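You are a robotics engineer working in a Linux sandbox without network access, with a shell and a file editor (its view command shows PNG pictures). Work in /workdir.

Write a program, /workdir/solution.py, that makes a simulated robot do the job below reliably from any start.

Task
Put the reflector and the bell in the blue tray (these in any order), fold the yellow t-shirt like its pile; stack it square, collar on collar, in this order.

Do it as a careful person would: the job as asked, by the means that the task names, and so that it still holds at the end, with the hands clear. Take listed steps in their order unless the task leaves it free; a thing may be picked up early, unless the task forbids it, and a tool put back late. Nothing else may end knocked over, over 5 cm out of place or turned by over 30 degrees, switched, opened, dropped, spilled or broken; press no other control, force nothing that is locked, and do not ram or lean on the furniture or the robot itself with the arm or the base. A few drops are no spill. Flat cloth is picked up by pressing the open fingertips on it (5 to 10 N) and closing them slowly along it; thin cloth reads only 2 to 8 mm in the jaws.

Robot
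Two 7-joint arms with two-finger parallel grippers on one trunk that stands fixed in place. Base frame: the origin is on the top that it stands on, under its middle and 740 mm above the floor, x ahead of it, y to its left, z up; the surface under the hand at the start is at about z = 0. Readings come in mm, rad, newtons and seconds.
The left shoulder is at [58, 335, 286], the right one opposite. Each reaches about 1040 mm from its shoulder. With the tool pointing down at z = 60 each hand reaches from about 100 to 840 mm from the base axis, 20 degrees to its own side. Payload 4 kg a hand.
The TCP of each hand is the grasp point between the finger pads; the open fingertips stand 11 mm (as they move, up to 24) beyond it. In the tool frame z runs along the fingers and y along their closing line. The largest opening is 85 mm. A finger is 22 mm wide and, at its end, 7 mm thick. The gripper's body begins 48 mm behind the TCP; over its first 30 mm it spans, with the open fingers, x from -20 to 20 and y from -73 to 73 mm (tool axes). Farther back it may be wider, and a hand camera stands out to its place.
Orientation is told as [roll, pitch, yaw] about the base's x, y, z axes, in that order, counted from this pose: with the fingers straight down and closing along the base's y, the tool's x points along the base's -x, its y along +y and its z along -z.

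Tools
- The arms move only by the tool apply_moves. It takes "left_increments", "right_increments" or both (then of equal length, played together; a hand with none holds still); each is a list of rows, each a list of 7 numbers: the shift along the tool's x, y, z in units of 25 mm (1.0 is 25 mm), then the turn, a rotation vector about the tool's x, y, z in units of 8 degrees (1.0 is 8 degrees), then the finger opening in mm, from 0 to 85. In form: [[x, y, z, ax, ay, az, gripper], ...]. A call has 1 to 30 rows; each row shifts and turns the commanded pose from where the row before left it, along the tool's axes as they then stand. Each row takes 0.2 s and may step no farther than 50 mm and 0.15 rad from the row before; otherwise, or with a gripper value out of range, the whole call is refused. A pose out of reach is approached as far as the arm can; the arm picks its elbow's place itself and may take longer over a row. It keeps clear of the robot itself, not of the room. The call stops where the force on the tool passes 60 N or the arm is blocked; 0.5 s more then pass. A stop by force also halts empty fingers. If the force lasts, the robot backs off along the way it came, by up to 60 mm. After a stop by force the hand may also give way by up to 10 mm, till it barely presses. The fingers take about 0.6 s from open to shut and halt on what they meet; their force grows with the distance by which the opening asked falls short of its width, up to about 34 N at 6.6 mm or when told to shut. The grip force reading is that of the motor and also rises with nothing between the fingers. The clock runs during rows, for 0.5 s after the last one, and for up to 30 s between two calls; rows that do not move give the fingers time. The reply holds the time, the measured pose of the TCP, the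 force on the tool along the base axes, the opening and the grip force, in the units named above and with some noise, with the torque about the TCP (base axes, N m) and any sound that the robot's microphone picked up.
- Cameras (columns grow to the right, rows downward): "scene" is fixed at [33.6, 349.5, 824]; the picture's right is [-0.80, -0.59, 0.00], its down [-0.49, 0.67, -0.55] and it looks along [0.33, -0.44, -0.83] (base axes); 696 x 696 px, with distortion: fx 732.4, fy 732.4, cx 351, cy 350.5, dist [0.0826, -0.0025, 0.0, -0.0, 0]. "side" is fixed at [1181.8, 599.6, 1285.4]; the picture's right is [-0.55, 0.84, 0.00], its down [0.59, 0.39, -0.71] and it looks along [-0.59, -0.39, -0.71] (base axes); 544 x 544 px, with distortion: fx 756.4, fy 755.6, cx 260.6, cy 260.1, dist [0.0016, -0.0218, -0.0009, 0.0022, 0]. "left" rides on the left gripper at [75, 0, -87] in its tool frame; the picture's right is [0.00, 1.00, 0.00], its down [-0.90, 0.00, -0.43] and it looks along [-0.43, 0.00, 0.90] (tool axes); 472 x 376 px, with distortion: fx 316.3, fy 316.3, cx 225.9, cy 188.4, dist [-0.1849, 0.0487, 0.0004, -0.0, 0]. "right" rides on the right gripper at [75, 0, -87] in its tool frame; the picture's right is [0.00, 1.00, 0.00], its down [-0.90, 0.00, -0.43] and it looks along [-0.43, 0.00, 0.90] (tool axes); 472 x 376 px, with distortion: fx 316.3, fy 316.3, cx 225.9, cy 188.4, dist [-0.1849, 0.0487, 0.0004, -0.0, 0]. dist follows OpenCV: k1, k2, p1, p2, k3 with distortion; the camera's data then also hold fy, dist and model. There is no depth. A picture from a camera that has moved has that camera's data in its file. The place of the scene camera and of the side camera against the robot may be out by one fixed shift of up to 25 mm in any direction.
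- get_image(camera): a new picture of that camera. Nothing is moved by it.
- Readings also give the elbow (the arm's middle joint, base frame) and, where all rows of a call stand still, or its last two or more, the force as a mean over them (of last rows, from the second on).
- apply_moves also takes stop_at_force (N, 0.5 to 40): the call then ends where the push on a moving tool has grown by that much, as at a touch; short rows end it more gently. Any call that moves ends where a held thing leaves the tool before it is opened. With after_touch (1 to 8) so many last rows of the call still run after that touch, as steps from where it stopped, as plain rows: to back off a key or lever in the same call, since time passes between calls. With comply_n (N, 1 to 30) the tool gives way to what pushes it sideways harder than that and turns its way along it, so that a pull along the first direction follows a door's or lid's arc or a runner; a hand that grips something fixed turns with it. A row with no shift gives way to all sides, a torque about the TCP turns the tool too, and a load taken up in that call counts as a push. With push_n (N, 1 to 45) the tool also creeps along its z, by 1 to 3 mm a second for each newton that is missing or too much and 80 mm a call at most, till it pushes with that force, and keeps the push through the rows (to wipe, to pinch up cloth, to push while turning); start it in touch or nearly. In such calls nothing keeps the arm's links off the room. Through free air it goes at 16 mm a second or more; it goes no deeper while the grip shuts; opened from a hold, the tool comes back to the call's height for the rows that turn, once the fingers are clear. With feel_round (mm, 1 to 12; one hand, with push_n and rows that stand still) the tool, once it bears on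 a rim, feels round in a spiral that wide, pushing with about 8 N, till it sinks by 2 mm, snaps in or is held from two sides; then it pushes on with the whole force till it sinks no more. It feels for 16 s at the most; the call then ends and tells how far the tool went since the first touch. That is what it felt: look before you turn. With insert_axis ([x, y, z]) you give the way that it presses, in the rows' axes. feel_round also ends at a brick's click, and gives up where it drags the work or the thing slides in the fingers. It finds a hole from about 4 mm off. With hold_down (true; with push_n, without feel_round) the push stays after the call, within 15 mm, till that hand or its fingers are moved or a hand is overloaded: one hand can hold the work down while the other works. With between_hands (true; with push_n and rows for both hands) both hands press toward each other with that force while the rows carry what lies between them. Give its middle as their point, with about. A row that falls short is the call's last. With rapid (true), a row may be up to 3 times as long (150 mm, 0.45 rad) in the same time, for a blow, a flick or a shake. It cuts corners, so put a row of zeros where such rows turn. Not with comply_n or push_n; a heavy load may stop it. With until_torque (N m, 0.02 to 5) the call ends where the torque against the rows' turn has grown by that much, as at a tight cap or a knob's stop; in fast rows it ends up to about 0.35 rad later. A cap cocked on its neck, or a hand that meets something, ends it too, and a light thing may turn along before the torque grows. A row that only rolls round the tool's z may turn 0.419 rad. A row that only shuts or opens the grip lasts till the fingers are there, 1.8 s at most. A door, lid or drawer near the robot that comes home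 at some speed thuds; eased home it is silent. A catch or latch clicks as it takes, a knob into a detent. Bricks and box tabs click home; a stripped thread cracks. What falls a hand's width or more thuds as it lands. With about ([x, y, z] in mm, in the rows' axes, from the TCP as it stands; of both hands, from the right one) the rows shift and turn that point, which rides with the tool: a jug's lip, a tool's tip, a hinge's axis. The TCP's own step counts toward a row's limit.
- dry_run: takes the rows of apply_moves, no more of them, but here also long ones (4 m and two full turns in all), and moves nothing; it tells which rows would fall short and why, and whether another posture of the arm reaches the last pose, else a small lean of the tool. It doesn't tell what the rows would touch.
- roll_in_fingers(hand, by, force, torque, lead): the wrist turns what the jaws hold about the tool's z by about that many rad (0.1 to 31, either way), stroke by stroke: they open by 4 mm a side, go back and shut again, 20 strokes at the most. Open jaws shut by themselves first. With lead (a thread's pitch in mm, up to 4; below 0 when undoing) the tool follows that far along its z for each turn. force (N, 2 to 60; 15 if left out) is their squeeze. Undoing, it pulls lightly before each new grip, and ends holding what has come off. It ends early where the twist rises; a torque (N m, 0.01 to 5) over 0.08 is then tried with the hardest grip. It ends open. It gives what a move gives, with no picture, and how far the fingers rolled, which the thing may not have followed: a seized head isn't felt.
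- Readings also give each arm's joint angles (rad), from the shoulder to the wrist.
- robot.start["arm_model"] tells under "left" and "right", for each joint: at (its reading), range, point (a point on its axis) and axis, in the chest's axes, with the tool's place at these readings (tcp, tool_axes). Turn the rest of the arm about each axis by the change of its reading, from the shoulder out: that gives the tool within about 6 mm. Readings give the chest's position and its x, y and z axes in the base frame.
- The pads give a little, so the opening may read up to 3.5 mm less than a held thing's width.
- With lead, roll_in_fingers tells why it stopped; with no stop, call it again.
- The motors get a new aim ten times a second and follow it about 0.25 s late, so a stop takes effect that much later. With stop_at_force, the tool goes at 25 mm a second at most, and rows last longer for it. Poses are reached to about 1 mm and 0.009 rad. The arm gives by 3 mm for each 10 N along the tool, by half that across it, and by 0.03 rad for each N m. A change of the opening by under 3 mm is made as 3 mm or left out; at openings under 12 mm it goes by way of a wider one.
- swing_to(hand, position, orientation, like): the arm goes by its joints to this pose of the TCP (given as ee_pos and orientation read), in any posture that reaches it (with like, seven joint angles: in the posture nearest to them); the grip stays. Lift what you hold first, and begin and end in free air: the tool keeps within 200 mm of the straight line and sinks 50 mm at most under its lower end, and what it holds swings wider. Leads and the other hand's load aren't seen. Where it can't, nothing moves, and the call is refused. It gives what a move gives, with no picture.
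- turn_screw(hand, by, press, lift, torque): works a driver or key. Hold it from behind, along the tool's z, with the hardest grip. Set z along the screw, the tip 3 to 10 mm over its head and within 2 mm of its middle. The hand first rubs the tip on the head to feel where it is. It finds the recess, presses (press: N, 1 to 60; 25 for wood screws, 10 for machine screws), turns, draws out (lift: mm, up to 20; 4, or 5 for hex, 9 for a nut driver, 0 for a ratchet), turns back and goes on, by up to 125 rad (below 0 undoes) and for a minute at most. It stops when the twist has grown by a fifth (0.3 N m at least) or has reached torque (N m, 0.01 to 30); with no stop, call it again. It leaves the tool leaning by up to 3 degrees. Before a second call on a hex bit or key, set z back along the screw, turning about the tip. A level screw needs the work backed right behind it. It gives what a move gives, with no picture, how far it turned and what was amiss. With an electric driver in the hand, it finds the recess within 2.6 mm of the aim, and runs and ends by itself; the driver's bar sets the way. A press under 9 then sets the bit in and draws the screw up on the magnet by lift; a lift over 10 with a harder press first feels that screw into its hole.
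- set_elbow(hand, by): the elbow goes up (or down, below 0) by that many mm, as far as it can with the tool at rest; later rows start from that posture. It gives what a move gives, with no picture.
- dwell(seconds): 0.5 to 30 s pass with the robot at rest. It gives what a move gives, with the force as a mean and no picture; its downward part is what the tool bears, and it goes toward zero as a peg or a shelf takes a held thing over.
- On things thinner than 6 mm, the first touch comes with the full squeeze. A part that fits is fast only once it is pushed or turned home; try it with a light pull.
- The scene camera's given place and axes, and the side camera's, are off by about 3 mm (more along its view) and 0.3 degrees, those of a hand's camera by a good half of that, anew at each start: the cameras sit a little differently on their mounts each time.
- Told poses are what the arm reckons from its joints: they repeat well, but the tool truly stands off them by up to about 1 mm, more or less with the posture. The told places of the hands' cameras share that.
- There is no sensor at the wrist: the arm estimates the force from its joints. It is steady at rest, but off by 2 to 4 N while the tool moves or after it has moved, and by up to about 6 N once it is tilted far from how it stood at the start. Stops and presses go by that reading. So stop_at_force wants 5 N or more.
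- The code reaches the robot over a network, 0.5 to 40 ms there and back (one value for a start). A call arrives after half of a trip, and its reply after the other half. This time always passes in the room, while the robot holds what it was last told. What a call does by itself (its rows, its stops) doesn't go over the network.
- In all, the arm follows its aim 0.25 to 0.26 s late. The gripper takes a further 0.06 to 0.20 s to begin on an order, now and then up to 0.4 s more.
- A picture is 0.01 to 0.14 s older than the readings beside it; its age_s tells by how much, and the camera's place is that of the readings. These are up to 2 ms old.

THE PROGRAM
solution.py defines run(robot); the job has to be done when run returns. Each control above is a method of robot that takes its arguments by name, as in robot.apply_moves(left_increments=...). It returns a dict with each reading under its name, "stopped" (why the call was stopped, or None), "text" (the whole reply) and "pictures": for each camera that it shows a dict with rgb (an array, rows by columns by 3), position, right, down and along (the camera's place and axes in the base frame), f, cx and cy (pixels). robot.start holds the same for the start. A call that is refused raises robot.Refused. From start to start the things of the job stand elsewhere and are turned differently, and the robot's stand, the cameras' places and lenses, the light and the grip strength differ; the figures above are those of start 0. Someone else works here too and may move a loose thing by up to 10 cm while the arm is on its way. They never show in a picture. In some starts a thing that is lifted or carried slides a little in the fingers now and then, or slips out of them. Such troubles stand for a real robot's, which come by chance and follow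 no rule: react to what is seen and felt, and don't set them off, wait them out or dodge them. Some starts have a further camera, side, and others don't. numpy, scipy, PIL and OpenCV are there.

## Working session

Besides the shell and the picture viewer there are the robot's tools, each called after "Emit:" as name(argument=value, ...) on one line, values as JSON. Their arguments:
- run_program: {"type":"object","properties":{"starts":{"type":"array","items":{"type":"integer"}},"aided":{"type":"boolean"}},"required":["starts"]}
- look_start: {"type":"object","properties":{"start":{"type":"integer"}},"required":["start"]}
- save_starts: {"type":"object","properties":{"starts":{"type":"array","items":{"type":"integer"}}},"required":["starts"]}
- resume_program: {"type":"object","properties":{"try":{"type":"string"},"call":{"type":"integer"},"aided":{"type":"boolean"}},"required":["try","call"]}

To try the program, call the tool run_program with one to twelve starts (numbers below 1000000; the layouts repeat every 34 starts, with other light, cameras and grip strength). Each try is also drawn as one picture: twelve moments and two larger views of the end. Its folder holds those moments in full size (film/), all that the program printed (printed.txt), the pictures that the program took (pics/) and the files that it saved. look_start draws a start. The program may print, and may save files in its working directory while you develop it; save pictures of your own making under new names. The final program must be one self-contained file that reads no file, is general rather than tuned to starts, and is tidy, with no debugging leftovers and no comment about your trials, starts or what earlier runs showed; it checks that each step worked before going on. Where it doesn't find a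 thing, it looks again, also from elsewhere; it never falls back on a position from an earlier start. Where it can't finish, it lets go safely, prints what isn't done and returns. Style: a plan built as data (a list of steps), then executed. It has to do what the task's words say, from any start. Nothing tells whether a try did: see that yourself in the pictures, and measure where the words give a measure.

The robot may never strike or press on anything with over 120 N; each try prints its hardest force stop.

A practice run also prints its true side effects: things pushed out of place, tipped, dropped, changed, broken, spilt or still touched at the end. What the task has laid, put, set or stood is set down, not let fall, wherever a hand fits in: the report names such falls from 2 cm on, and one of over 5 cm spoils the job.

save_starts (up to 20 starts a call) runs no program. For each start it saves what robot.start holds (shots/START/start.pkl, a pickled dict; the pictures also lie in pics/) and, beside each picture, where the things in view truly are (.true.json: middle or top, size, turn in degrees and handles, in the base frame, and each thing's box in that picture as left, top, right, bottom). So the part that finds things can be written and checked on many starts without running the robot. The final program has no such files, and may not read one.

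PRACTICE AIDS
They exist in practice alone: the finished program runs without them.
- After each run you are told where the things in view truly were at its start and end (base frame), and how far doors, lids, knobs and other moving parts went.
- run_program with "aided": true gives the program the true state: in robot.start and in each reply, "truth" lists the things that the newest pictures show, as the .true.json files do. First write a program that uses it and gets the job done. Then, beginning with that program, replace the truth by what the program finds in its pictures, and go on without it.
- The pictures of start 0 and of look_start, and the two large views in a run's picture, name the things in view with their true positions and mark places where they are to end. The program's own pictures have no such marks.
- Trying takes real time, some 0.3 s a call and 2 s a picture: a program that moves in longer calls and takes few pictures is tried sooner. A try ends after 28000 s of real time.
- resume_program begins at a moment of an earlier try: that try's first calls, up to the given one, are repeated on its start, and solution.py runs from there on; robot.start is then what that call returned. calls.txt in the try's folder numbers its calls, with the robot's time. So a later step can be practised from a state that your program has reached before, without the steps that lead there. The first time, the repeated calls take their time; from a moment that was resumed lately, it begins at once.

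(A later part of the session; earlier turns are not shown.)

```bash
cd /workdir; wc -l src/*.py dev/hooks.py dev/x4.py; cat src/a_head.py src/b_arm.py
```

```text
   90 src/a_head.py
  209 src/b_arm.py
  182 src/c_move.py
  137 src/d_look.py
  156 src/e_find.py
  206 src/f_scene.py
  138 src/g_cloth.py
  189 src/h_fold.py
  301 src/i_steps.py
   56 src/j_plan.py
   42 dev/hooks.py
   33 dev/x4.py
 1739 total
"""Put the reflector and the bell in the tray, fold the t-shirt and stack it on its pile.

Lengths are in mm and angles in rad, in the robot's base frame. A hand's pose is the array
(x, y, z, yaw, lean_x, lean_y): the place of the shut fingertips, the turn about the vertical,
and the angle by which the fingers point away from straight down, as a vector on the table.
"""
import contextlib
import itertools
from dataclasses import dataclass, field

import cv2
import numpy as np
from scipy import ndimage
from scipy.optimize import least_squares
from scipy.spatial.transform import Rotation

HANDS = ("left", "right")
SIDE = {"left": 1.0, "right": -1.0}
OTHER = {"left": "right", "right": "left"}


class Setback(Exception):
    """A step did not go as planned; the scene has to be looked at again."""


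class Rumpled(Setback):
    """The shirt has lost its shape and has to be spread out again."""


def unit(v):
    v = np.asarray(v, float)
    return v / np.maximum(np.linalg.norm(v, axis=-1, keepdims=True), 1e-9)


def heading(angle):
    return np.stack([np.cos(angle), np.sin(angle)], -1)


def bearing(v):
    v = np.asarray(v, float)
    return np.arctan2(v[..., 1], v[..., 0])


def across(v):
    """A vector on the table, turned left by a right angle."""
    v = np.asarray(v, float)
    return np.stack([-v[..., 1], v[..., 0]], -1)


def turned(vectors, angle):
    return np.cos(angle)[..., None] * vectors + np.sin(angle)[..., None] * across(vectors)


def wrap(angle, period=2 * np.pi):
    return (angle + period / 2) % period - period / 2


def over(value):
    return np.maximum(value, 0.0)


def at_height(xy, z):
    return np.array([xy[0], xy[1], z], float)


@dataclass
class Box:
    """An upright box on the table: its length lies along the direction angle."""
    middle: np.ndarray
    angle: float
    length: float
    width: float
    height: float = 0.0

    def local(self, xy):
        d = np.asarray(xy, float)[..., :2] - self.middle
        axis = heading(self.angle)
        return np.stack([d @ axis, d @ across(axis)], -1)

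    def point(self, along, aside=0.0):
        axis = heading(self.angle)
        return self.middle + np.multiply.outer(along, axis) + np.multiply.outer(aside, across(axis))

    def corners(self):
        return self.point(np.array([1, 1, -1, -1]) * self.length / 2, np.array([1, -1, -1, 1]) * self.width / 2)

    def distance(self, xy):
        """Distance from the outline; negative inside."""
        d = np.abs(self.local(xy)) - [self.length / 2, self.width / 2]
        return np.linalg.norm(over(d), axis=-1) + np.minimum(d.max(-1), 0)


# ---------------------------------------------------------------- the arms' geometry

TOOL_DOWN = np.diag([-1.0, 1.0, -1.0])
UPPER_ARM, FOREARM, WRIST_TO_TCP, TCP_TO_TIP = 421.0, 314.0, 309.5, 24.0
SHOULDER = {hand: np.array([60.0, 330.0 * SIDE[hand], 286.0]) for hand in HANDS}
# Balls (x, y, z, radius) that cover a hand, in its tool frame; the first are the fingers.
HAND_BALLS = np.array([
    (0, 0, 0, 24), (0, 36, -45, 31), (0, -36, -45, 31), (0, 0, -95, 45), (-45, 0, -95, 32), (75, 0, -87, 27),
    (55, 22, -175, 34), (55, -22, -175, 34), (0, 0, -160, 44), (0, 0, -235, 50), (0, 0, -310, 58)], float)
ARM_RADII = np.concatenate([HAND_BALLS[:, 3], [52, 52, 52, 65, 60, 58, 58, 58]])
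COLUMN_BALLS = {hand: np.array([(*SHOULDER[hand][:2], z, r) for z, r in
                                ((30, 50), (90, 50), (150, 54), (215, 64), (286, 72))]) for hand in HANDS}
UPPER_ARM_BALLS = {hand: np.array([(*SHOULDER[hand][:2], z, 65) for z in (370, 450)]) for hand in HANDS}
MAST_BALLS = np.array([(0, 0, 25, 55), (0, 0, 75, 58)] + [(-15, 0, z, 40) for z in range(130, 900, 60)], float)
# A hand's tilts: the pitch about its closing line, and then the roll about the level line across that.
TILTS = np.radians(list(itertools.product(np.arange(-52.5, 53, 7.5), np.arange(-105, 106, 15))))
BODY_MARGIN, TOO_TIGHT = 6.0, 30.0


@dataclass
class Limits:
    """The things that the hands keep clear of, and the poses (hand, pose) that an arm did not get to."""
    boxes: list = field(default_factory=list)
    missed: list = field(default_factory=list)


def tool_axes(pose):
    """The tool's axes, as the columns of a matrix, for any array of poses."""
    flat = np.reshape(pose, (-1, 6))
    zero = np.zeros(len(flat))
    lean = Rotation.from_rotvec(np.stack([flat[:, 5], -flat[:, 4], zero], -1)).as_matrix()
    yaw = Rotation.from_rotvec(np.stack([zero, zero, flat[:, 3]], -1)).as_matrix()
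    return (lean @ yaw @ TOOL_DOWN).reshape(np.shape(pose)[:-1] + (3, 3))


def tcp_of(pose):
    return pose[..., :3] - TCP_TO_TIP * tool_axes(pose)[..., 2]


def easy_yaw(hand, xy):
    """The yaw that leaves the last joint in the middle of its range."""
    return bearing(np.asarray(xy)[..., :2] - SHOULDER[hand][:2]) + SIDE[hand] * np.pi


def yaw_and_lean(axes, rough_yaw=0.0):
    lean = unit(axes[:2, 2]) * np.arccos(np.clip(-axes[2, 2], -1, 1))
    upright = Rotation.from_rotvec([-lean[1], lean[0], 0]).as_matrix() @ axes
    return np.array([rough_yaw + wrap(bearing(-upright[:2, 0]) - rough_yaw), *lean])


TILT_POSES = np.array([yaw_and_lean(Rotation.from_euler("yx", [-pitch, roll]).as_matrix() @ TOOL_DOWN)
                       for pitch, roll in TILTS])


def pose_from_reading(hand, reading):
    axes = Rotation.from_euler("xyz", reading[hand + "_orientation"]).as_matrix() @ TOOL_DOWN
    tip = np.array(reading[hand + "_ee_pos"]) + TCP_TO_TIP * axes[:, 2]
    rough_yaw = easy_yaw(hand, tip) - SIDE[hand] * reading[hand + "_joint angles"][6]
    return np.concatenate([tip, yaw_and_lean(axes, rough_yaw)])


def posture(hand, pose):
    """The arm with its elbow up: joint angles, shoulder-to-wrist distance and covering balls."""
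    axes = tool_axes(pose)
    tool_x, tool_z = axes[..., 0], axes[..., 2]
    tcp = pose[..., :3] - TCP_TO_TIP * tool_z
    wrist = tcp - WRIST_TO_TCP * tool_z
    reach = wrist - SHOULDER[hand]
    span = np.linalg.norm(reach, axis=-1)
    held = np.clip(span, 200, UPPER_ARM + FOREARM - 1)
    swing = bearing(reach)
    out = np.concatenate([heading(swing), np.zeros(swing.shape + (1,))], -1)
    aside = np.cross([0.0, 0.0, 1.0], out)
    lift = (np.arctan2(np.hypot(reach[..., 0], reach[..., 1]), reach[..., 2])
            - np.arccos((UPPER_ARM ** 2 + held ** 2 - FOREARM ** 2) / (2 * UPPER_ARM * held)))
    bend = np.arccos((held ** 2 - UPPER_ARM ** 2 - FOREARM ** 2) / (2 * UPPER_ARM * FOREARM))
    elbow = SHOULDER[hand] + UPPER_ARM * (np.sin(lift)[..., None] * out + np.cos(lift)[..., None] * [0, 0, 1.0])
    fore = unit(wrist - elbow)
    twist = np.arctan2((tool_z * aside).sum(-1), (tool_z * np.cross(aside, fore)).sum(-1))
    nod = np.arccos(np.clip((fore * tool_z).sum(-1), -1, 1))
    hinge = unit(np.cross(fore, tool_z))
    rough = pose[..., 3] - swing - SIDE[hand] * np.pi
    exact = np.arctan2((tool_x * hinge).sum(-1), (tool_x * np.cross(tool_z, hinge)).sum(-1))
    roll = rough + wrap(exact - rough)
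    joints = np.stack([-SIDE[hand] * swing, lift, 0 * lift, bend, twist, nod, -SIDE[hand] * roll], -1)
    links = ([wrist + k * (elbow - wrist) for k in (0.25, 0.5, 0.75, 1.0)]
             + [elbow + k * (SHOULDER[hand] - elbow) for k in (0.2, 0.4, 0.6, 0.8)])
    balls = np.concatenate([tcp[..., None, :] + np.swapaxes(axes @ HAND_BALLS[:, :3].T, -1, -2),
                            np.stack(links, -2)], -2)
    return joints, span, balls


def gap(balls, radii, others, other_radii):
    """The least distance between two sets of balls."""
    a, b = balls.astype(np.float32), others.astype(np.float32)
    squared = (a * a).sum(-1)[..., :, None] + (b * b).sum(-1)[..., None, :] - 2 * a @ np.swapaxes(b, -1, -2)
    return (np.sqrt(over(squared)) - (radii[:, None] + other_radii).astype(np.float32)).min((-1, -2))


def crowding(clearance, wanted):
    return (over(wanted - clearance) / wanted) ** 2 * 10 + over(-clearance) * 4


def strain(hand, pose, limits):
    """How near poses come to joint limits, singular postures and fixed things; also the arm's balls."""
    joints, span, balls = posture(hand, pose)
    lift, twist, nod, roll = joints[..., 1], joints[..., 4], joints[..., 5], joints[..., 6]
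    cost = 10 * ((over(275 - span) / 18) ** 2 + (over(span - 700) / 15) ** 2 + (over(0.2 - lift) / 0.1) ** 2
                 + (over(0.55 - nod) / 0.12) ** 2 + (over(nod - 1.75) / 0.12) ** 2
                 + (over(np.abs(twist) - 0.8 - over(span - 600) / 70) / 0.3) ** 2 + (over(np.abs(roll) - 2.3) / 0.25) ** 2)
    fixed = np.concatenate([MAST_BALLS, COLUMN_BALLS[OTHER[hand]], UPPER_ARM_BALLS[OTHER[hand]]])
    own, count = COLUMN_BALLS[hand], len(HAND_BALLS)
    cost += 2 * crowding(gap(balls, ARM_RADII, fixed[:, :3], fixed[:, 3]) - BODY_MARGIN, 16)
    cost += 2 * crowding(gap(balls[..., :count, :], ARM_RADII[:count], own[:, :3], own[:, 3]) - BODY_MARGIN, 16)
    body, radii = balls[..., 1:count, :], ARM_RADII[1:count]
    room = body[..., 2] - radii
    for missed in (missed for owner, missed in limits.missed if owner == hand):
        cost += 20 * over(1 - np.linalg.norm((pose - missed) / [200, 200, 250, 0.7, 0.4, 0.4], axis=-1))
    for box in limits.boxes:
        room = np.minimum(room, np.hypot(over(box.distance(body)), over(body[..., 2] - box.height)) - radii)
    return cost + crowding(room.min(-1), 10), balls


@dataclass
class Track:
    """Where one hand's fingertips go, and what is asked of the hand's orientation on the way."""
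    points: np.ndarray
    closing: float              # the wished direction of the closing line at the first point
    insist: float               # how much that direction matters
    steady: float               # how much it matters that the pitch stays as it is, so that nothing is twisted
    turns: np.ndarray = 0.0     # the hand's turn since the first point
    leans: np.ndarray = 0.0     # the wished lean
    rolls: np.ndarray = 0.8     # the greatest roll; at the first point there is none, so both fingertips bear alike
    drawback: float = 0.0       # how much worse this track is for the cloth than the best of its kind


class Choices:
    """All orientations that a hand could take along a track, with their own cost."""

    def __init__(self, hand, track, limits):
        easy = easy_yaw(hand, track.points[0])
        yaws = easy + wrap(track.closing + np.pi / 2 - easy, np.pi / 12) + np.arange(-10, 11) * np.pi / 12
        first = track.insist * np.sin(yaws + np.pi / 2 - track.closing) ** 2 + 0.15 * (yaws - easy) ** 2
        self.first, yaws = first[first < TOO_TIGHT], yaws[first < TOO_TIGHT]
        self.steady, self.tilts, self.poses, self.costs, self.balls = track.steady, [], [], [], []
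        turns = np.broadcast_to(track.turns, len(track.points))
        leans = np.broadcast_to(track.leans, (len(track.points), 2))
        rolls = np.broadcast_to(track.rolls, len(track.points)) * (np.arange(len(track.points)) > 0)
        for point, turn, wished, roll in zip(track.points, turns, leans, rolls):
            allowed = np.abs(TILTS[:, 1]) <= roll
            yaw = (yaws + turn)[:, None]
            poses = np.zeros((len(yaws), allowed.sum(), 6))
            poses[..., :3], poses[..., 3] = point, yaw + TILT_POSES[allowed, 0]
            poses[..., 4:] = turned(TILT_POSES[allowed, 1:], yaw)
            cost, balls = strain(hand, poses, limits)
            weight = 9.0 if wished.any() or not roll else 2.0
            self.tilts.append(TILTS[allowed])
            self.poses.append(poses)
            self.costs.append(cost + weight * ((poses[..., 4:] - wished) ** 2).sum(-1))
            self.balls.append(balls)

    def best(self, other=None):
        """The cheapest smooth choice beside the other arm's balls: poses, balls, own cost, crowding."""
        total, links, meeting = self.first[:, None], [], []
        for k, tilts in enumerate(self.tilts):
            meeting.append(0 * self.costs[k] if other is None
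                           else crowding(gap(self.balls[k], ARM_RADII, other[k], ARM_RADII), 35))
            if k:
                change = tilts[:, None] - self.tilts[k - 1]
                options = total[:, None, :] + self.steady * np.abs(change[..., 0]) + 4.0 * change[..., 1] ** 2
                links.append(options.argmin(-1))
                total = options.min(-1)
            total = total + self.costs[k] + meeting[k]
        yaw, tilt = np.unravel_index(total.argmin(), total.shape)
        cost, chosen = total[yaw, tilt], [tilt]
        for link in reversed(links):
            chosen.insert(0, link[yaw, chosen[0]])
        met = sum(m[yaw, t] for m, t in zip(meeting, chosen))
        return (np.array([p[yaw, t] for p, t in zip(self.poses, chosen)]),
                [b[yaw, t] for b, t in zip(self.balls, chosen)], cost - met, met)


def orient(tracks, limits):
    """Poses for the hands along their tracks, and the cost per point."""
    choices = {hand: Choices(hand, track, limits) for hand, track in tracks.items()}
    count = len(next(iter(tracks.values())).points)
    if len(tracks) == 1:
        (hand, choice), = choices.items()
        poses, _, cost, _ = choice.best()
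        return {hand: poses}, cost / count
    results = []
    for hand in HANDS:
        picked = {hand: choices[hand].best()}
        for _ in range(3):
            hand = OTHER[hand]
            picked[hand] = choices[hand].best(picked[OTHER[hand]][1])
        results.append(({h: picked[h][0] for h in HANDS},
                        (sum(picked[h][2] for h in HANDS) + picked[hand][3]) / count))
    return min(results, key=lambda result: result[1])


def worst_strain(paths, limits):
    """The highest strain of both arms along paths of equal length, between their points too."""
    fine = {hand: np.concatenate([p[:1]] + [np.linspace(a, b, 4)[1:] for a, b in zip(p, p[1:])])
            for hand, p in paths.items()}
    cost, balls = zip(*(strain(hand, fine[hand], limits) for hand in HANDS))
    return float((np.maximum(*cost) + crowding(gap(balls[0], ARM_RADII, balls[1], ARM_RADII), 35)).max())
```

```bash
cd /workdir; cat src/c_move.py src/d_look.py
```

```text
# ---------------------------------------------------------------- moving the arms

ROW_SHIFT, ROW_TURN, ROWS_PER_CALL = 46.0, 0.135, 30
OPEN, CLEAR_HEIGHT = 85.0, 150.0


def raised(pose, height):
    return pose + [0, 0, height, 0, 0, 0]


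def in_free_air(pose, height=CLEAR_HEIGHT):
    """A pose lifted to a height; near the table a leaning hand is drawn back along its fingers."""
    back = pose[4:] * over(min(height, CLEAR_HEIGHT) - pose[2])
    return pose + [*-back, over(height - pose[2]), 0, 0, 0]


def to_polar(hand, pose):
    """A pose as seen from the shoulder: bearing, radius, height, yaw off the easy one, lean out and aside."""
    out = pose[:2] - SHOULDER[hand][:2]
    angle = bearing(out)
    return np.array([angle, np.linalg.norm(out), pose[2], pose[3] - easy_yaw(hand, pose), *turned(pose[4:], -angle)])


def from_polar(hand, polar):
    polar = np.asarray(polar, float)
    angle = polar[..., 0]
    return np.concatenate([SHOULDER[hand][:2] + polar[..., 1:2] * heading(angle), polar[..., 2:3],
                           (angle + SIDE[hand] * np.pi + polar[..., 3])[..., None],
                           turned(polar[..., 4:], angle)], -1)


def route(hand, start, goal, height):
    """Poses that lead up from start, round the shoulder and down to goal."""
    near = np.linalg.norm(goal[:2] - start[:2]) < 30 and np.abs(goal[3:] - start[3:]).max() < 0.2
    ends = [to_polar(hand, pose if near else in_free_air(pose, height)) for pose in (start, goal)]
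    return np.concatenate([[start], from_polar(hand, np.linspace(*ends, 4)), [goal]])


class Arms:
    """Both arms: the poses they were sent to, and the moves from there."""

    def __init__(self, robot):
        self.robot = robot
        self.limits = Limits()
        self.grip = {hand: OPEN for hand in HANDS}
        self.rows = {hand: [] for hand in HANDS}
        self.busy = set()
        self.reading = robot.start
        self.pose = self.measured()

    def measured(self):
        return {hand: pose_from_reading(hand, self.reading) for hand in HANDS}

    def width(self, hand):
        return self.reading[hand + "_gripper_width"]

    def call(self, control, **arguments):
        try:
            self.reading = getattr(self.robot, control)(**arguments)
        except self.robot.Refused as refusal:
            self.pose = self.measured()
            raise Setback(f"{control} was refused: {refusal}")

    def add(self, poses=None, grips=None, step=ROW_SHIFT, rows=1):
        """Append rows that lead straight to the poses; the openings hold from the first of them."""
        poses, grips = poses or {}, grips or {}
        for hand, pose in poses.items():
            shift = np.linalg.norm(tcp_of(pose) - tcp_of(self.pose[hand]))
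            turn = np.linalg.norm(pose[3:] - self.pose[hand][3:])
            rows = max(rows, int(np.ceil(shift / step)), int(np.ceil(turn / ROW_TURN)))
        if not rows:
            return
        self.grip.update(grips)
        self.busy.update(poses, grips)
        for hand in HANDS:
            way = np.linspace(self.pose[hand], poses.get(hand, self.pose[hand]), rows + 1)
            axes = tool_axes(way)
            back = np.swapaxes(axes[:-1], 1, 2)
            shifts = (back @ np.diff(tcp_of(way), axis=0)[..., None])[..., 0] / 25
            turns = np.degrees(Rotation.from_matrix(back @ axes[1:]).as_rotvec()) / 8
            self.rows[hand] += np.column_stack([shifts, turns, np.full(rows, self.grip[hand])]).tolist()
            self.pose[hand] = way[-1]

    def play(self, exact=True, **options):
        """Run the rows collected so far; tells whether the hands arrived, as they have to if exact is set."""
        rows, busy = self.rows, self.busy or set(HANDS)
        self.rows, self.busy = {hand: [] for hand in HANDS}, set()
        stopped = None
        for first in range(0, len(rows["left"]), ROWS_PER_CALL):
            part = {hand: rows[hand][first:first + ROWS_PER_CALL] for hand in busy}
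            self.call("apply_moves", **{hand + "_increments": part[hand] for hand in busy}, **options)
            stopped = self.reading["stopped"]
            if stopped or "out of reach" in self.reading["text"]:
                break
        measured = self.measured()
        arrived = not stopped and all(np.linalg.norm(tcp_of(measured[hand]) - tcp_of(self.pose[hand])) < 12
                                      for hand in busy)
        if options or not arrived:
            self.pose.update({hand: measured[hand] for hand in busy})
        if exact and not arrived:
            raise Setback(f"the move ended early: {stopped or 'out of reach'}")
        return arrived

    def follow(self, paths, step=ROW_SHIFT):
        for poses in zip(*paths.values()):
            moved = {hand: pose for hand, pose in zip(paths, poses) if np.abs(pose - self.pose[hand]).max() > 1e-6}
            self.add(moved, step=step, rows=0)

    def swing(self, hand, pose):
        """Go to a pose by the joints, in the posture with the elbow up; tells whether there was a way."""
        turn = Rotation.from_matrix(tool_axes(pose) @ TOOL_DOWN).as_euler("xyz")
        try:
            self.call("swing_to", hand=hand, position=tcp_of(pose).tolist(), orientation=turn.tolist(),
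                      like=posture(hand, pose)[0].tolist())
        except Setback:
            return False
        self.pose[hand] = self.measured()[hand]
        return True

    def aside(self, hand, others, sight=None):
        """A resting pose that is clear of the other hand's poses and of the balls in sight."""
        polar = np.array([(SIDE[hand] * angle, radius, z, 0, 0, 0) for angle in np.radians(np.arange(-20, 91, 15))
                          for radius in (350, 480) for z in (240, 380)])
        poses = np.concatenate([[self.pose[hand]], from_polar(hand, polar)])
        cost, balls = strain(hand, poses, self.limits)
        other = posture(OTHER[hand], np.reshape(others, (-1, 6)))[2]
        cost += crowding(gap(balls[:, None], ARM_RADII, other[None], ARM_RADII).min(1), 90)
        if sight is not None:
            cost += crowding(gap(balls, ARM_RADII, sight, np.full(len(sight), 25.0)), 20)
        cost += np.linalg.norm(poses[:, :3] - self.pose[hand][:3], axis=1) / 300 + over(CLEAR_HEIGHT - poses[:, 2])
        return poses[cost.argmin()]

    def free_way(self, goals):
        """The easiest paths through free air to the goals; None if there are none."""
        orders = [[goals]]
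        for first in HANDS:
            second = OTHER[first]
            out_of_the_way = self.aside(second, route(first, self.pose[first], goals[first], CLEAR_HEIGHT))
            orders.append([{first: goals[first]}, {second: goals[second]}])
            orders.append([{second: out_of_the_way}, {first: goals[first]}, {second: goals[second]}])
        options = []
        for order, height in itertools.product(orders, (CLEAR_HEIGHT, 300.0)):
            at, legs = dict(self.pose), []
            for leg in order:
                legs.append({hand: route(hand, at[hand], leg.get(hand, at[hand]), height) for hand in HANDS})
                at.update(leg)
            paths = {hand: np.concatenate([leg[hand] for leg in legs]) for hand in HANDS}
            options.append((worst_strain(paths, self.limits) + 2 * len(order) + height / 150, paths))
        cost, paths = min(options, key=lambda option: option[0])
        now = worst_strain({hand: self.pose[hand][None] for hand in HANDS}, self.limits)
        return paths if cost < 4 * TOO_TIGHT + now else None

    def go_home(self):
        """Lift both hands and bring each arm before its shoulder, with its elbow up."""
        self.pose = self.measured()
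        self.add({hand: in_free_air(self.pose[hand]) for hand in HANDS})
        self.play(exact=False)
        homes = {hand: from_polar(hand, [0, 400, 330, 0, 0, 0]) for hand in HANDS}
        left_over = [hand for hand in sorted(HANDS, key=lambda hand: -SIDE[hand] * self.pose[hand][1])
                     if not self.swing(hand, homes[hand])]
        if left_over:
            self.follow(self.free_way(homes) or {hand: route(hand, self.pose[hand], homes[hand], 300) for hand in HANDS})
            self.play(exact=False)
        for hand in left_over:
            self.swing(hand, homes[hand])

    def travel(self, goals, grips):
        """Go through free air to the goals, setting the openings on the way; if that fails, by way of home."""
        goals = {**self.pose, **goals}
        for second_try in (False, True):
            if second_try:
                self.go_home()
            paths = self.free_way(goals)
            if paths:
                self.follow({hand: path[:2] for hand, path in paths.items()})
                self.grip.update(grips)
                self.follow({hand: path[2:] for hand, path in paths.items()})
                self.add(grips=grips)
                if self.play(exact=False):
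                    return
        self.limits.missed += [(hand, goals[hand]) for hand in grips]
        raise Setback("there is no free way for the arms")
# ---------------------------------------------------------------- looking

CAMERA_PLACE = np.array([75.0, 0.0, -87.0])
CAMERA_AXES = np.array([[0.0, 1.0, 0.0], [-0.90, 0.0, -0.43], [-0.43, 0.0, 0.90]]).T


class Sheet:
    """A map of square cells on the table; rows grow with x and columns with y."""

    def __init__(self, low, high, cell):
        self.low, self.cell = np.asarray(low, float), cell
        self.shape = tuple(np.ceil((np.asarray(high) - self.low) / cell).astype(int))
        self.xy = self.place(np.stack(np.indices(self.shape), -1))

    @classmethod
    def around(cls, middle, reach, cell):
        return cls(np.asarray(middle) - reach, np.asarray(middle) + reach, cell)

    def place(self, cells):
        return self.low + self.cell * np.asarray(cells)

    def read(self, image, xy, outside=0.0):
        cells = np.moveaxis((np.asarray(xy)[..., :2] - self.low) / self.cell, -1, 0)
        flat = ndimage.map_coordinates(image, cells.reshape(2, -1), output=np.float32, order=1, cval=outside)
        return flat.reshape(cells.shape[1:])


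def behind_fingers(x, y):
    """Which places of a hand camera's picture (in focal lengths from its middle) the open fingers hide."""
    return (y > 0.115) & (np.abs(x) > 0.305 + 0.35 * over(y - 0.27))


class View:
    """One picture of a hand's camera, with the parts that show the robot itself masked."""

    def __init__(self, picture, balls):
        self.rgb = np.asarray(picture["rgb"])
        self.position = np.asarray(picture["position"], float)
        self.axes = np.array([picture[key] for key in ("right", "down", "along")], float).T
        self.focal = np.array([picture["f"], picture.get("fy", picture["f"])])
        self.middle = np.array([picture["cx"], picture["cy"]])
        self.dist = picture.get("dist", [0.0] * 5)
        rows, columns = np.indices(self.rgb.shape[:2])
        hidden = behind_fingers((columns - self.middle[0]) / self.focal[0], (rows - self.middle[1]) / self.focal[1])
        hidden = hidden.astype(np.uint8)
        for *centre, radius in balls:
            sight = centre - self.position
            first = unit(np.cross(sight, self.axes[:, 0]))
            ring = heading(np.linspace(0, 2 * np.pi, 16)) @ np.array([first, unit(np.cross(sight, first))])
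            outline = self.pixels(centre + 1.1 * radius * ring)
            outline = outline[outline[:, 0] > -999]
            if len(outline) > 2:
                cv2.fillConvexPoly(hidden, cv2.convexHull(outline.astype(np.int32)), 1)
        self.free = 1 - hidden
        self.free[[0, -1]] = self.free[:, [0, -1]] = 0

    def pixels(self, points):
        local = (points - self.position) @ self.axes
        x, y = (local[..., k] / np.maximum(local[..., 2], 1.0) for k in (0, 1))
        k1, k2, p1, p2, k3 = self.dist
        r = np.minimum(x * x + y * y, 3.0)
        gain = 1 + r * (k1 + r * (k2 + r * k3))
        bent = np.stack([x * gain + 2 * p1 * x * y + p2 * (r + 2 * x * x),
                         y * gain + 2 * p2 * x * y + p1 * (r + 2 * y * y)], -1)
        return np.where((r < 3.0)[..., None], bent * self.focal + self.middle, -1000.0)

    def top(self, sheet, z):
        """The picture laid onto the level plane at height z, and where it shows that plane."""
        where = self.pixels(np.dstack([sheet.xy, np.full(sheet.shape, z)])).astype(np.float32)
        return (cv2.remap(self.rgb, where, None, cv2.INTER_CUBIC),
                cv2.remap(self.free, where, None, cv2.INTER_NEAREST) > 0)


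class Mosaic:
    """Several pictures as one: each place is taken from the one that sees it most steeply."""

    def __init__(self, views):
        self.views = views

    def top(self, sheet, z):
        image, best = np.zeros(sheet.shape + (3,), np.uint8), np.zeros(sheet.shape)
        for view in self.views:
            rgb, seen = view.top(sheet, z)
            steepness = seen / (1 + np.linalg.norm(sheet.xy - view.position[:2], axis=-1))
            image[steepness > best] = rgb[steepness > best]
            best = np.maximum(best, steepness)
        return image, best > 0


def viewpoint(arms, points, hands=HANDS, nearest=230.0, avoid=()):
    """The hand and the pose from which the points are all seen, as near and as steeply as may be."""
    aim = points.mean(0)
    offsets = np.arange(-270, 271, 54)
    grid = np.array(list(itertools.product(offsets, offsets, (150, 210, 280, 350, 420, 490),
                                           np.radians(np.arange(-90, 91, 30)), np.radians([-12, 0, 12, 25, 38]))))
    best = []
    for hand in hands:
        tips = np.column_stack([aim[:2] + grid[:, :2], grid[:, 2]])
        yaws = easy_yaw(hand, tips) + grid[:, 3]
        poses = np.column_stack([tips, yaws, -grid[:, 4:] * heading(yaws)])
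        axes = tool_axes(poses)
        cameras = tips + axes @ (CAMERA_PLACE - [0, 0, TCP_TO_TIP])
        local = (points[None] - cameras[:, None]) @ axes @ CAMERA_AXES
        x, y = (local[..., k] / np.maximum(local[..., 2], 1.0) for k in (0, 1))
        hidden = (np.abs(x) > 0.72) | (np.abs(y) > 0.58) | behind_fingers(x, y)
        sight = aim - cameras
        distance = np.linalg.norm(sight, axis=1)
        cost = (40 * hidden.mean(1) + np.abs(distance - nearest) / 80 + 10 * (1 - (sight[:, 2] / distance) ** 2)
                + np.abs(poses[:, 3] - arms.pose[hand][3]) * 0.25
                + np.linalg.norm(tips - arms.pose[hand][:3], axis=1) / 700)
        for view in avoid:
            cost += over(120 - np.linalg.norm(cameras - view.position, axis=1)) / 20
        reachable = np.linalg.norm(tips - (WRIST_TO_TCP + TCP_TO_TIP) * axes[..., 2] - SHOULDER[hand], axis=1) < 700
        few = np.argsort(cost + 100 * ~reachable)[:600]
        cost = cost[few] + strain(hand, poses[few], arms.limits)[0]
        best.append((cost.min(), hand, poses[few[cost.argmin()]], cameras[few[cost.argmin()]]))
    return min(best, key=lambda choice: choice[0])[1:]


def snap(arms, hand):
    fixed = np.concatenate([MAST_BALLS, *COLUMN_BALLS.values()])
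    other = np.column_stack([posture(OTHER[hand], arms.pose[OTHER[hand]])[2], ARM_RADII])
    return View(arms.robot.get_image(camera=hand)["pictures"][hand], np.concatenate([fixed, other]))


def look_at(arms, points, **wishes):
    """Take a picture that shows the points, with the other arm out of the way."""
    hand, pose, camera = viewpoint(arms, points, **wishes)
    sight = np.linspace(points, np.tile(camera, (len(points), 1)), 8).reshape(-1, 3)
    arms.travel({hand: pose, OTHER[hand]: arms.aside(OTHER[hand], pose, sight)}, {hand: OPEN})
    return snap(arms, hand)


def disc(middle, radius, z=0.0):
    """Points that stand for a round patch."""
    ring = np.asarray(middle)[:2] + radius * heading(np.arange(12) * np.pi / 6)
    return np.column_stack([ring, np.full(12, z)])
```

```bash
cd /workdir; cat src/e_find.py src/f_scene.py
```

```text
# ---------------------------------------------------------------- finding things

TRAY_SIZE, PILE_SIZE = (170.0, 130.0, 35.0), (229.0, 189.0, 42.0)
REFLECTOR_SIZE, BELL_SIZE = (60.0, 36.0, 24.0), (56.0, 43.0, 35.0)
# Half the outline of a folded shirt, as (toward the collar, aside) from its middle.
FOLDED_HALF = [(-112, 0), (-112, 76), (-103, 84), (0, 88), (83, 90), (96, 64), (108, 50), (100, 25), (98, 0)]


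class Colours:
    """Which cells of a picture have which colour, told by ratios so that the brightness does not matter."""

    def __init__(self, rgb, seen):
        red, green, blue = np.moveaxis(np.log(cv2.GaussianBlur(rgb.astype(np.float32), (0, 0), 0.8) + 6), -1, 0)
        self.seen, self.light, self.warmth = seen, (red + green) / 2, red - blue
        yellowness = 2 * green - red - blue
        brown = seen & (self.warmth > 0.35) & (self.warmth < 1.1) & (np.abs(yellowness) < 0.25)
        self.table_warmth, plain = np.median([self.warmth[brown], yellowness[brown]], 1) if brown.any() else (0.65, 0)
        self.table = brown & (self.warmth > self.table_warmth - 0.25)
        self.yellow = seen & (yellowness > plain + 0.27) & (self.warmth > 0.6)
        self.blue = seen & (green - blue < -0.14) & (self.warmth < -0.2)
        self.red = seen & (red - green > 0.9)


def smoothed(mask, cells):
    return cv2.GaussianBlur(mask.astype(np.float32), (0, 0), cells) > 0.5


def blobs(mask, sheet, least):
    """The connected parts of a mask with at least that area, holes filled, the largest first."""
    labels, count = ndimage.label(mask)
    areas = np.bincount(labels.ravel(), minlength=count + 1)[1:] * sheet.cell ** 2
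    return [ndimage.binary_fill_holes(labels == k + 1) for k in np.argsort(-areas) if areas[k] >= least]


def enclosing_box(xy, height=0.0):
    middle, size, degrees = cv2.minAreaRect(np.asarray(xy, np.float32))
    angle = np.radians(degrees + (90 if size[1] > size[0] else 0))
    return Box(np.array(middle), angle, max(size), min(size), height)


def signed_distance(mask, sheet):
    """For each cell the distance from the mask's edge; negative inside."""
    inside, outside = (cv2.distanceTransform(m.astype(np.uint8), cv2.DIST_L2, 5) for m in (mask, ~mask))
    return (outside - inside + mask - 0.5) * sheet.cell


def mirrored(half):
    half = np.array(half, float)
    return np.concatenate([half, half[::-1] * [1, -1]])


def evenly(line, spacing):
    """Points at even distances along a line."""
    way = np.concatenate([[0], np.cumsum(np.linalg.norm(np.diff(line, axis=0), axis=1))])
    steps = np.linspace(0, way[-1], max(int(way[-1] / spacing), 2), endpoint=False)
    return np.stack([np.interp(steps, way, line[:, k]) for k in (0, 1)], -1)


def fit_outline(sheet, mask, outline, guess):
    """The place and angle (x, y, angle) at which an outline lies best on a mask's edge, and its misfits."""
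    distance = signed_distance(mask, sheet)

    def misfit(place):
        return sheet.read(distance, place[:2] + turned(outline, place[2] / 100), 50.0)

    start = np.array([guess[0], guess[1], guess[2] * 100])
    best = least_squares(lambda step: misfit(start + step - 1), np.ones(3), loss="cauchy", f_scale=5.0, diff_step=0.2)
    place = start + best.x - 1
    return place * [1, 1, 0.01], misfit(place)


def print_mask(colours, cloth, sheet):
    """The cells of a cloth that bear the grey print."""
    inner = signed_distance(cloth, sheet) < -12
    if not (inner & colours.seen).any():
        return inner
    return inner & colours.seen & (colours.warmth < 0.78 * np.median(colours.warmth[inner & colours.seen]))


def find_tray(view, sheet, allowed=True):
    colours = Colours(*view.top(sheet, TRAY_SIZE[2]))
    for blob in blobs(colours.blue & allowed, sheet, 6000):
        box = enclosing_box(sheet.xy[blob], TRAY_SIZE[2])
        if abs(box.length - TRAY_SIZE[0]) < 22 and abs(box.width - TRAY_SIZE[1]) < 22:
            return Box(box.middle, box.angle, *TRAY_SIZE)


def find_reflector(view, sheet, allowed=True):
    colours = Colours(*view.top(sheet, 20.0))
    for blob in blobs(colours.red & allowed, sheet, 450):
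        box = enclosing_box(sheet.xy[blob], REFLECTOR_SIZE[2])
        if 45 < box.length < 80 and 14 < box.width < 55 and colours.seen[box.distance(sheet.xy) < 4].all():
            return box


def find_bell(view, sheet, allowed=True):
    """The bell is a grey disc with a sharp edge all round; its angle is that of its dark lever."""
    colours = Colours(*view.top(sheet, 16.0))
    radius = BELL_SIZE[1] / 2
    steps = np.arange(-int(36 / sheet.cell), int(36 / sheet.cell) + 1) * sheet.cell
    inner = np.hypot(*np.meshgrid(steps, steps)) < radius - 2
    grey = cv2.filter2D(over(1 - np.abs(colours.warmth - 0.1) / 0.6), -1, inner / inner.sum())
    whole = cv2.blur(colours.seen.astype(np.float32), inner.shape, borderType=cv2.BORDER_CONSTANT) > 0.9
    places = sheet.xy[(grey > 0.5) & whole & allowed]
    if not len(places):
        return None
    angles = np.radians(np.arange(0, 360, 5))
    inside, outside = (places[:, None] + (radius + step) * heading(angles[::3]) for step in (-4, 4))
    edge = sum(np.abs(sheet.read(layer, inside) - sheet.read(layer, outside)) * weight
               for layer, weight in ((colours.warmth, 1.0), (colours.light, 0.4)))
    score = np.sort(edge, axis=1)[:, :16].mean(1)
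    if score.max() < 0.2:
        return None
    middle = places[score > 0.95 * score.max()]
    middle = middle[np.linalg.norm(middle - places[score.argmax()], axis=1) < 10].mean(0)
    spokes = middle + np.multiply.outer([radius + 4, radius + 7], heading(angles))
    shade = sheet.read(colours.light + over(colours.warmth) + colours.blue, spokes).mean(0)
    shade = ndimage.gaussian_filter1d(shade, 1.2, mode="wrap") - ndimage.median_filter(shade, 15, mode="wrap")
    return Box(middle, angles[shade.argmin()], *BELL_SIZE)


def find_pile(view, sheet, allowed=True):
    """The pile has the outline of a folded shirt and a print; its angle points to the collar."""
    colours = Colours(*view.top(sheet, PILE_SIZE[2] - 8))
    parts = blobs(colours.yellow & allowed, sheet, 20000)
    if not parts:
        return None
    cloth = np.any(parts, axis=0)
    printed, depth = print_mask(colours, cloth, sheet), -signed_distance(cloth, sheet)
    peaks, count = ndimage.label((depth > 60) & (depth > ndimage.maximum_filter(depth, int(90 / sheet.cell)) - 6))
    outline, fits = evenly(mirrored(FOLDED_HALF), 8), []
    for peak, angle in itertools.product(range(1, count + 1), np.radians(np.arange(0, 360, 45))):
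        place, misfit = fit_outline(sheet, cloth, outline, [*sheet.xy[peaks == peak].mean(0), angle])
        box = Box(place[:2], place[2], *PILE_SIZE)
        along = box.local(sheet.xy[printed & (box.distance(sheet.xy) < -15)])[:, 0]
        chest_print = ((along < 0).sum() - (along > 15).sum()) * sheet.cell ** 2
        fits.append((np.minimum(np.abs(misfit), 15).mean() - np.clip(chest_print / 400, -3, 3), box))
    misfit, box = min(fits, key=lambda fit: fit[0], default=(np.inf, None))
    return box if misfit < 4.5 else None


def table_map(views, sheet):
    """The table as a box, boxes for the foreign things on it, and the cells that have been seen."""
    table, foreign, seen = (np.zeros(sheet.shape) for _ in range(3))
    for view in views:
        colours = Colours(*view.top(sheet, 0.0))
        table += colours.table
        known = (colours.yellow | colours.blue | colours.red).astype(np.uint8)
        foreign += colours.seen & ~colours.table & ~cv2.dilate(known, np.ones((21, 21))).astype(bool)
        seen += colours.seen
    parts = blobs(smoothed(table > seen / 2, 2.0), sheet, 50000)
    if not parts:
        raise Setback("the table is not in sight")
    box = enclosing_box(sheet.xy[parts[0]])
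    things = blobs(smoothed((foreign == seen) & (seen > 0), 2.0) & (box.distance(sheet.xy) < -15), sheet, 4000)
    return box, [enclosing_box(sheet.xy[thing], 110.0) for thing in things], seen > 0
# ---------------------------------------------------------------- the scene and the small things

FINDERS = {"tray": (find_tray, 120.0), "pile": (find_pile, 165.0),
           "reflector": (find_reflector, 70.0), "bell": (find_bell, 70.0)}
# The overview: for each picture the hands' (bearing outward in degrees, radius, lean outward in degrees).
OVERVIEW = [{"left": (50, 400, 10), "right": (50, 400, 10)}, {"left": (0, 430, 20), "right": (0, 430, 20)},
            {"left": (-45, 450, 0)}]
SMALL_THINGS = ("reflector", "bell")
CARRY_HEIGHT, TRAY_FLOOR, TRAY_SLOTS = 50.0, 4.0, (38.0, -38.0)


def resting_on(pose):
    """The pose in which a leaning fingertip's lower edge is where the middle of the tip was."""
    return pose + [*(6 * pose[4:]), 7 * np.sin(np.linalg.norm(pose[4:])), 0, 0, 0]


class Scene:
    """The arms and all that has been seen on the table."""

    def __init__(self, robot):
        self.arms = Arms(robot)
        self.sheet = Sheet((-250, -1150), (1050, 1150), 3.5)
        self.views, self.fixed, self.things = [], [], {}
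        self.table = self.seen = self.shirt = self.place = self.frame = self.cloth = None
        self.held = []          # where the hands last let go of the shirt
        self.stacked = None     # the packet's place while it lies on the pile

    def note(self, name, box):
        self.things[name] = box
        self.arms.limits.boxes = self.fixed + [box for name, box in self.things.items() if name in ("tray", "pile")]

    def map_table(self):
        self.table, self.fixed, self.seen = table_map(self.views, self.sheet)
        rear = -np.sign(across(heading(self.table.angle))[0]) * (self.table.width / 2 + 500)
        self.fixed.append(Box(self.table.point(0.0, rear), self.table.angle, 4000.0, 1000.0, 2000.0))

    def spot(self, name, views, sheet):
        allowed = self.table.distance(sheet.xy) < (-22 if name == "bell" else 10)
        return next(filter(None, (FINDERS[name][0](view, sheet, allowed) for view in views)), None)

    def places_to_search(self, near):
        """Patches that cover the table within reach: first those not seen yet, then those near a place."""
        places = self.sheet.xy[::70, ::70].reshape(-1, 2)
        reach = np.min([np.linalg.norm(places - SHOULDER[hand][:2], axis=1) for hand in HANDS], 0)
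        places = places[(self.table.distance(places) < 60) & (places[:, 0] > 100) & (reach < 850)]
        if near is not None:
            return places[np.argsort(np.linalg.norm(places - near, axis=1))]
        return places[np.argsort(self.sheet.read(cv2.blur(self.seen.astype(np.float32), (70, 70)), places))]

    def locate(self, name, hands=HANDS):
        """Measure a thing from close by; search the table if it is not where it was last seen."""
        radius, guess = FINDERS[name][1], self.things.get(name)
        places, views = iter(self.places_to_search(guess and guess.middle)), []
        for _ in range(16):
            if guess is None:
                place = next(places, None)
                if place is None:
                    break
                self.views.append(look_at(self.arms, disc(place, 230), avoid=views))
                self.map_table()
                guess = self.spot(name, self.views[-1:], self.sheet)
                continue
            views.append(look_at(self.arms, disc(guess.middle, radius), hands=hands, avoid=views))
            box = self.spot(name, views[-1:], Sheet.around(guess.middle, radius + 130, 1.5))
            if box and np.linalg.norm(box.middle - guess.middle) < 30:
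                self.note(name, box)
                return box
            guess = box
        raise Setback(f"the {name} was not found")


def overview(scene):
    """Bring the arms into their working posture and take pictures of the whole table."""
    arms = scene.arms
    arms.go_home()
    scene.views = []
    for stands in OVERVIEW:
        arms.travel({hand: from_polar(hand, [SIDE[hand] * np.radians(angle), radius, 450, 0, np.radians(lean), 0])
                     for hand, (angle, radius, lean) in stands.items()}, dict.fromkeys(HANDS, OPEN))
        scene.views += [snap(arms, hand) for hand in stands]


def survey(scene):
    """Find the table and the things on it."""
    overview(scene)
    scene.map_table()
    for name in FINDERS:
        box = scene.spot(name, [Mosaic(scene.views), *scene.views], scene.sheet)
        if box:
            scene.note(name, box)
    scene.locate("pile")
    scene.shirt = spot_shirt(scene)


def spot_shirt(scene):
    """The box round the largest yellow cloth beside the pile."""
    xy = scene.sheet.xy
    loose = (scene.things["pile"].distance(xy) > 25) & (scene.table.distance(xy) < 30)
    parts = blobs(Colours(*Mosaic(scene.views).top(scene.sheet, 20.0)).yellow & loose, scene.sheet, 9000)
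    return enclosing_box(xy[parts[0]], 110.0) if parts else None


def finger_room(middle, closing, opening, boxes):
    """The least distance from the two opened fingers to the boxes."""
    frame = Box(np.asarray(middle)[:2], closing, 0, 0)
    aside, along = np.meshgrid([-11, 0, 11], np.outer([1, -1], opening / 2 + np.array([0, 14])))
    return min((box.distance(frame.point(along, aside)).min() for box in boxes), default=np.inf)


def plan_pick(scene, name):
    """The hand, its opening and its poses (take, lift, carry, set down) for putting a thing in the tray."""
    thing, tray = scene.things[name], scene.things["tray"]
    heap = [scene.shirt] if scene.shirt else []
    others = [box for other, box in scene.things.items() if other != name] + heap
    slot = max((tray.point(along) for along in TRAY_SLOTS),
               key=lambda slot: min([box.distance(slot) for box in others if box is not tray] + [60]))
    grips = ([(90, thing.width), (0, thing.length)] if name == "reflector"
             else [(degrees, thing.width) for degrees in (90, 70, 110, 50, 130)])
    points = np.array([at_height(thing.middle, 3), at_height(thing.middle, CARRY_HEIGHT),
                       at_height(slot, CARRY_HEIGHT), at_height(slot, 3 + TRAY_FLOOR)])
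    limits, options = Limits(scene.fixed + heap + [scene.things["pile"]], scene.arms.limits.missed), []
    for (rank, (degrees, width)), hand, flip in itertools.product(enumerate(grips), HANDS, (False, True)):
        closing, opening = thing.angle + np.radians(degrees), min(width + 28, OPEN)
        turn = wrap(tray.angle + np.pi / 2 - closing, np.pi)
        turn -= flip * np.sign(turn) * np.pi
        track = Track(points, closing, 400, 1e4, turn * np.array([0, 0, 1, 1]), rolls=0.0)
        poses, cost = orient({hand: track}, limits)
        cost += over(width - 45) / 5 + rank + abs(turn)
        cost += 3 * over(6 - finger_room(thing.middle, closing, opening, others))
        options.append((cost, hand, opening, width, np.array([resting_on(pose) for pose in poses[hand]])))
    cost, *choice = min(options, key=lambda option: option[0])
    if cost > 3 * TOO_TIGHT:
        raise Setback(f"the {name} is out of reach")
    return choice


def lower(arms, hand, pose, force):
    """Go down to a pose or until something is touched; tells how far above the pose the hand ended."""
    arms.add({hand: pose})
    arms.play(exact=False, stop_at_force=force)
    return arms.pose[hand][2] - pose[2]


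def in_tray(scene, name):
    thing = scene.things.get(name)
    return thing is not None and scene.things["tray"].distance(thing.middle) < -15


def put_in_tray(scene, name):
    arms = scene.arms
    scene.locate("tray")
    scene.locate(name)
    if in_tray(scene, name):
        return
    hand, opening, width, (take, lift, carry, put) = plan_pick(scene, name)
    above = raised(take, 85)
    arms.travel({hand: above, OTHER[hand]: arms.aside(OTHER[hand], [above, take, carry])}, {hand: OPEN})
    view = snap(arms, hand)
    now = scene.spot(name, [view], Sheet.around(take[:2], 150, 1.5))
    slant = np.linalg.norm(view.position[:2] - take[:2]) / view.position[2]
    if now and np.linalg.norm(now.middle - scene.things[name].middle) > 9 + 16 * slant:
        scene.note(name, now)
        raise Setback(f"the {name} has moved")
    arms.add({hand: lift}, {hand: opening})
    arms.play()
    if lower(arms, hand, take, 10) > 6:
        raise Setback(f"the fingers came down on something beside the {name}")
    arms.add(grips={hand: 0.0})
    arms.add(grips={hand: 0.0})
    arms.play()
    held = arms.width(hand)
    if abs(held - width) > 12:
        raise Setback(f"the {name} is not in the fingers")
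    arms.add({hand: lift}, step=25)
    arms.add({hand: carry}, step=30)
    arms.play()
    if abs(arms.width(hand) - held) > 8:
        raise Setback(f"the {name} slipped out")
    if lower(arms, hand, raised(put, -4), 7) > 26:
        arms.add({hand: carry})
        arms.add({hand: lift}, step=30)
        arms.play()
        lower(arms, hand, raised(take, -4), 7)
        raise Setback(f"the way into the tray was not free for the {name}")
    scene.note(name, Box(put[:2], 0.0, *BELL_SIZE))
    arms.add(grips={hand: min(held + 14, OPEN)}, rows=2)
    arms.add({hand: raised(put, 80)}, step=25)
    arms.play()
    scene.locate("tray")
    scene.locate(name)
    if not in_tray(scene, name):
        raise Setback(f"the {name} is not in the tray")


def let_go(arms):
    """Set down whatever the hands hold, right where they are, and lift them clear."""
    arms.pose = arms.measured()
    holding = [hand for hand in HANDS if arms.grip[hand] < 1 and arms.width(hand) > 1]
    if holding:
        arms.add({hand: raised(arms.pose[hand], min(60 - arms.pose[hand][2], 0)) for hand in holding}, step=25)
        arms.play(exact=False, stop_at_force=8)
        for hand in holding:
            lower(arms, hand, resting_on(raised(arms.pose[hand], 4 - arms.pose[hand][2])), 7)
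    arms.add(grips={hand: min(arms.width(hand) + 24, OPEN) for hand in HANDS if arms.grip[hand] < 30}, rows=2)
    arms.add({hand: in_free_air(arms.pose[hand], 120) for hand in HANDS}, step=25)
    arms.play(exact=False)
```

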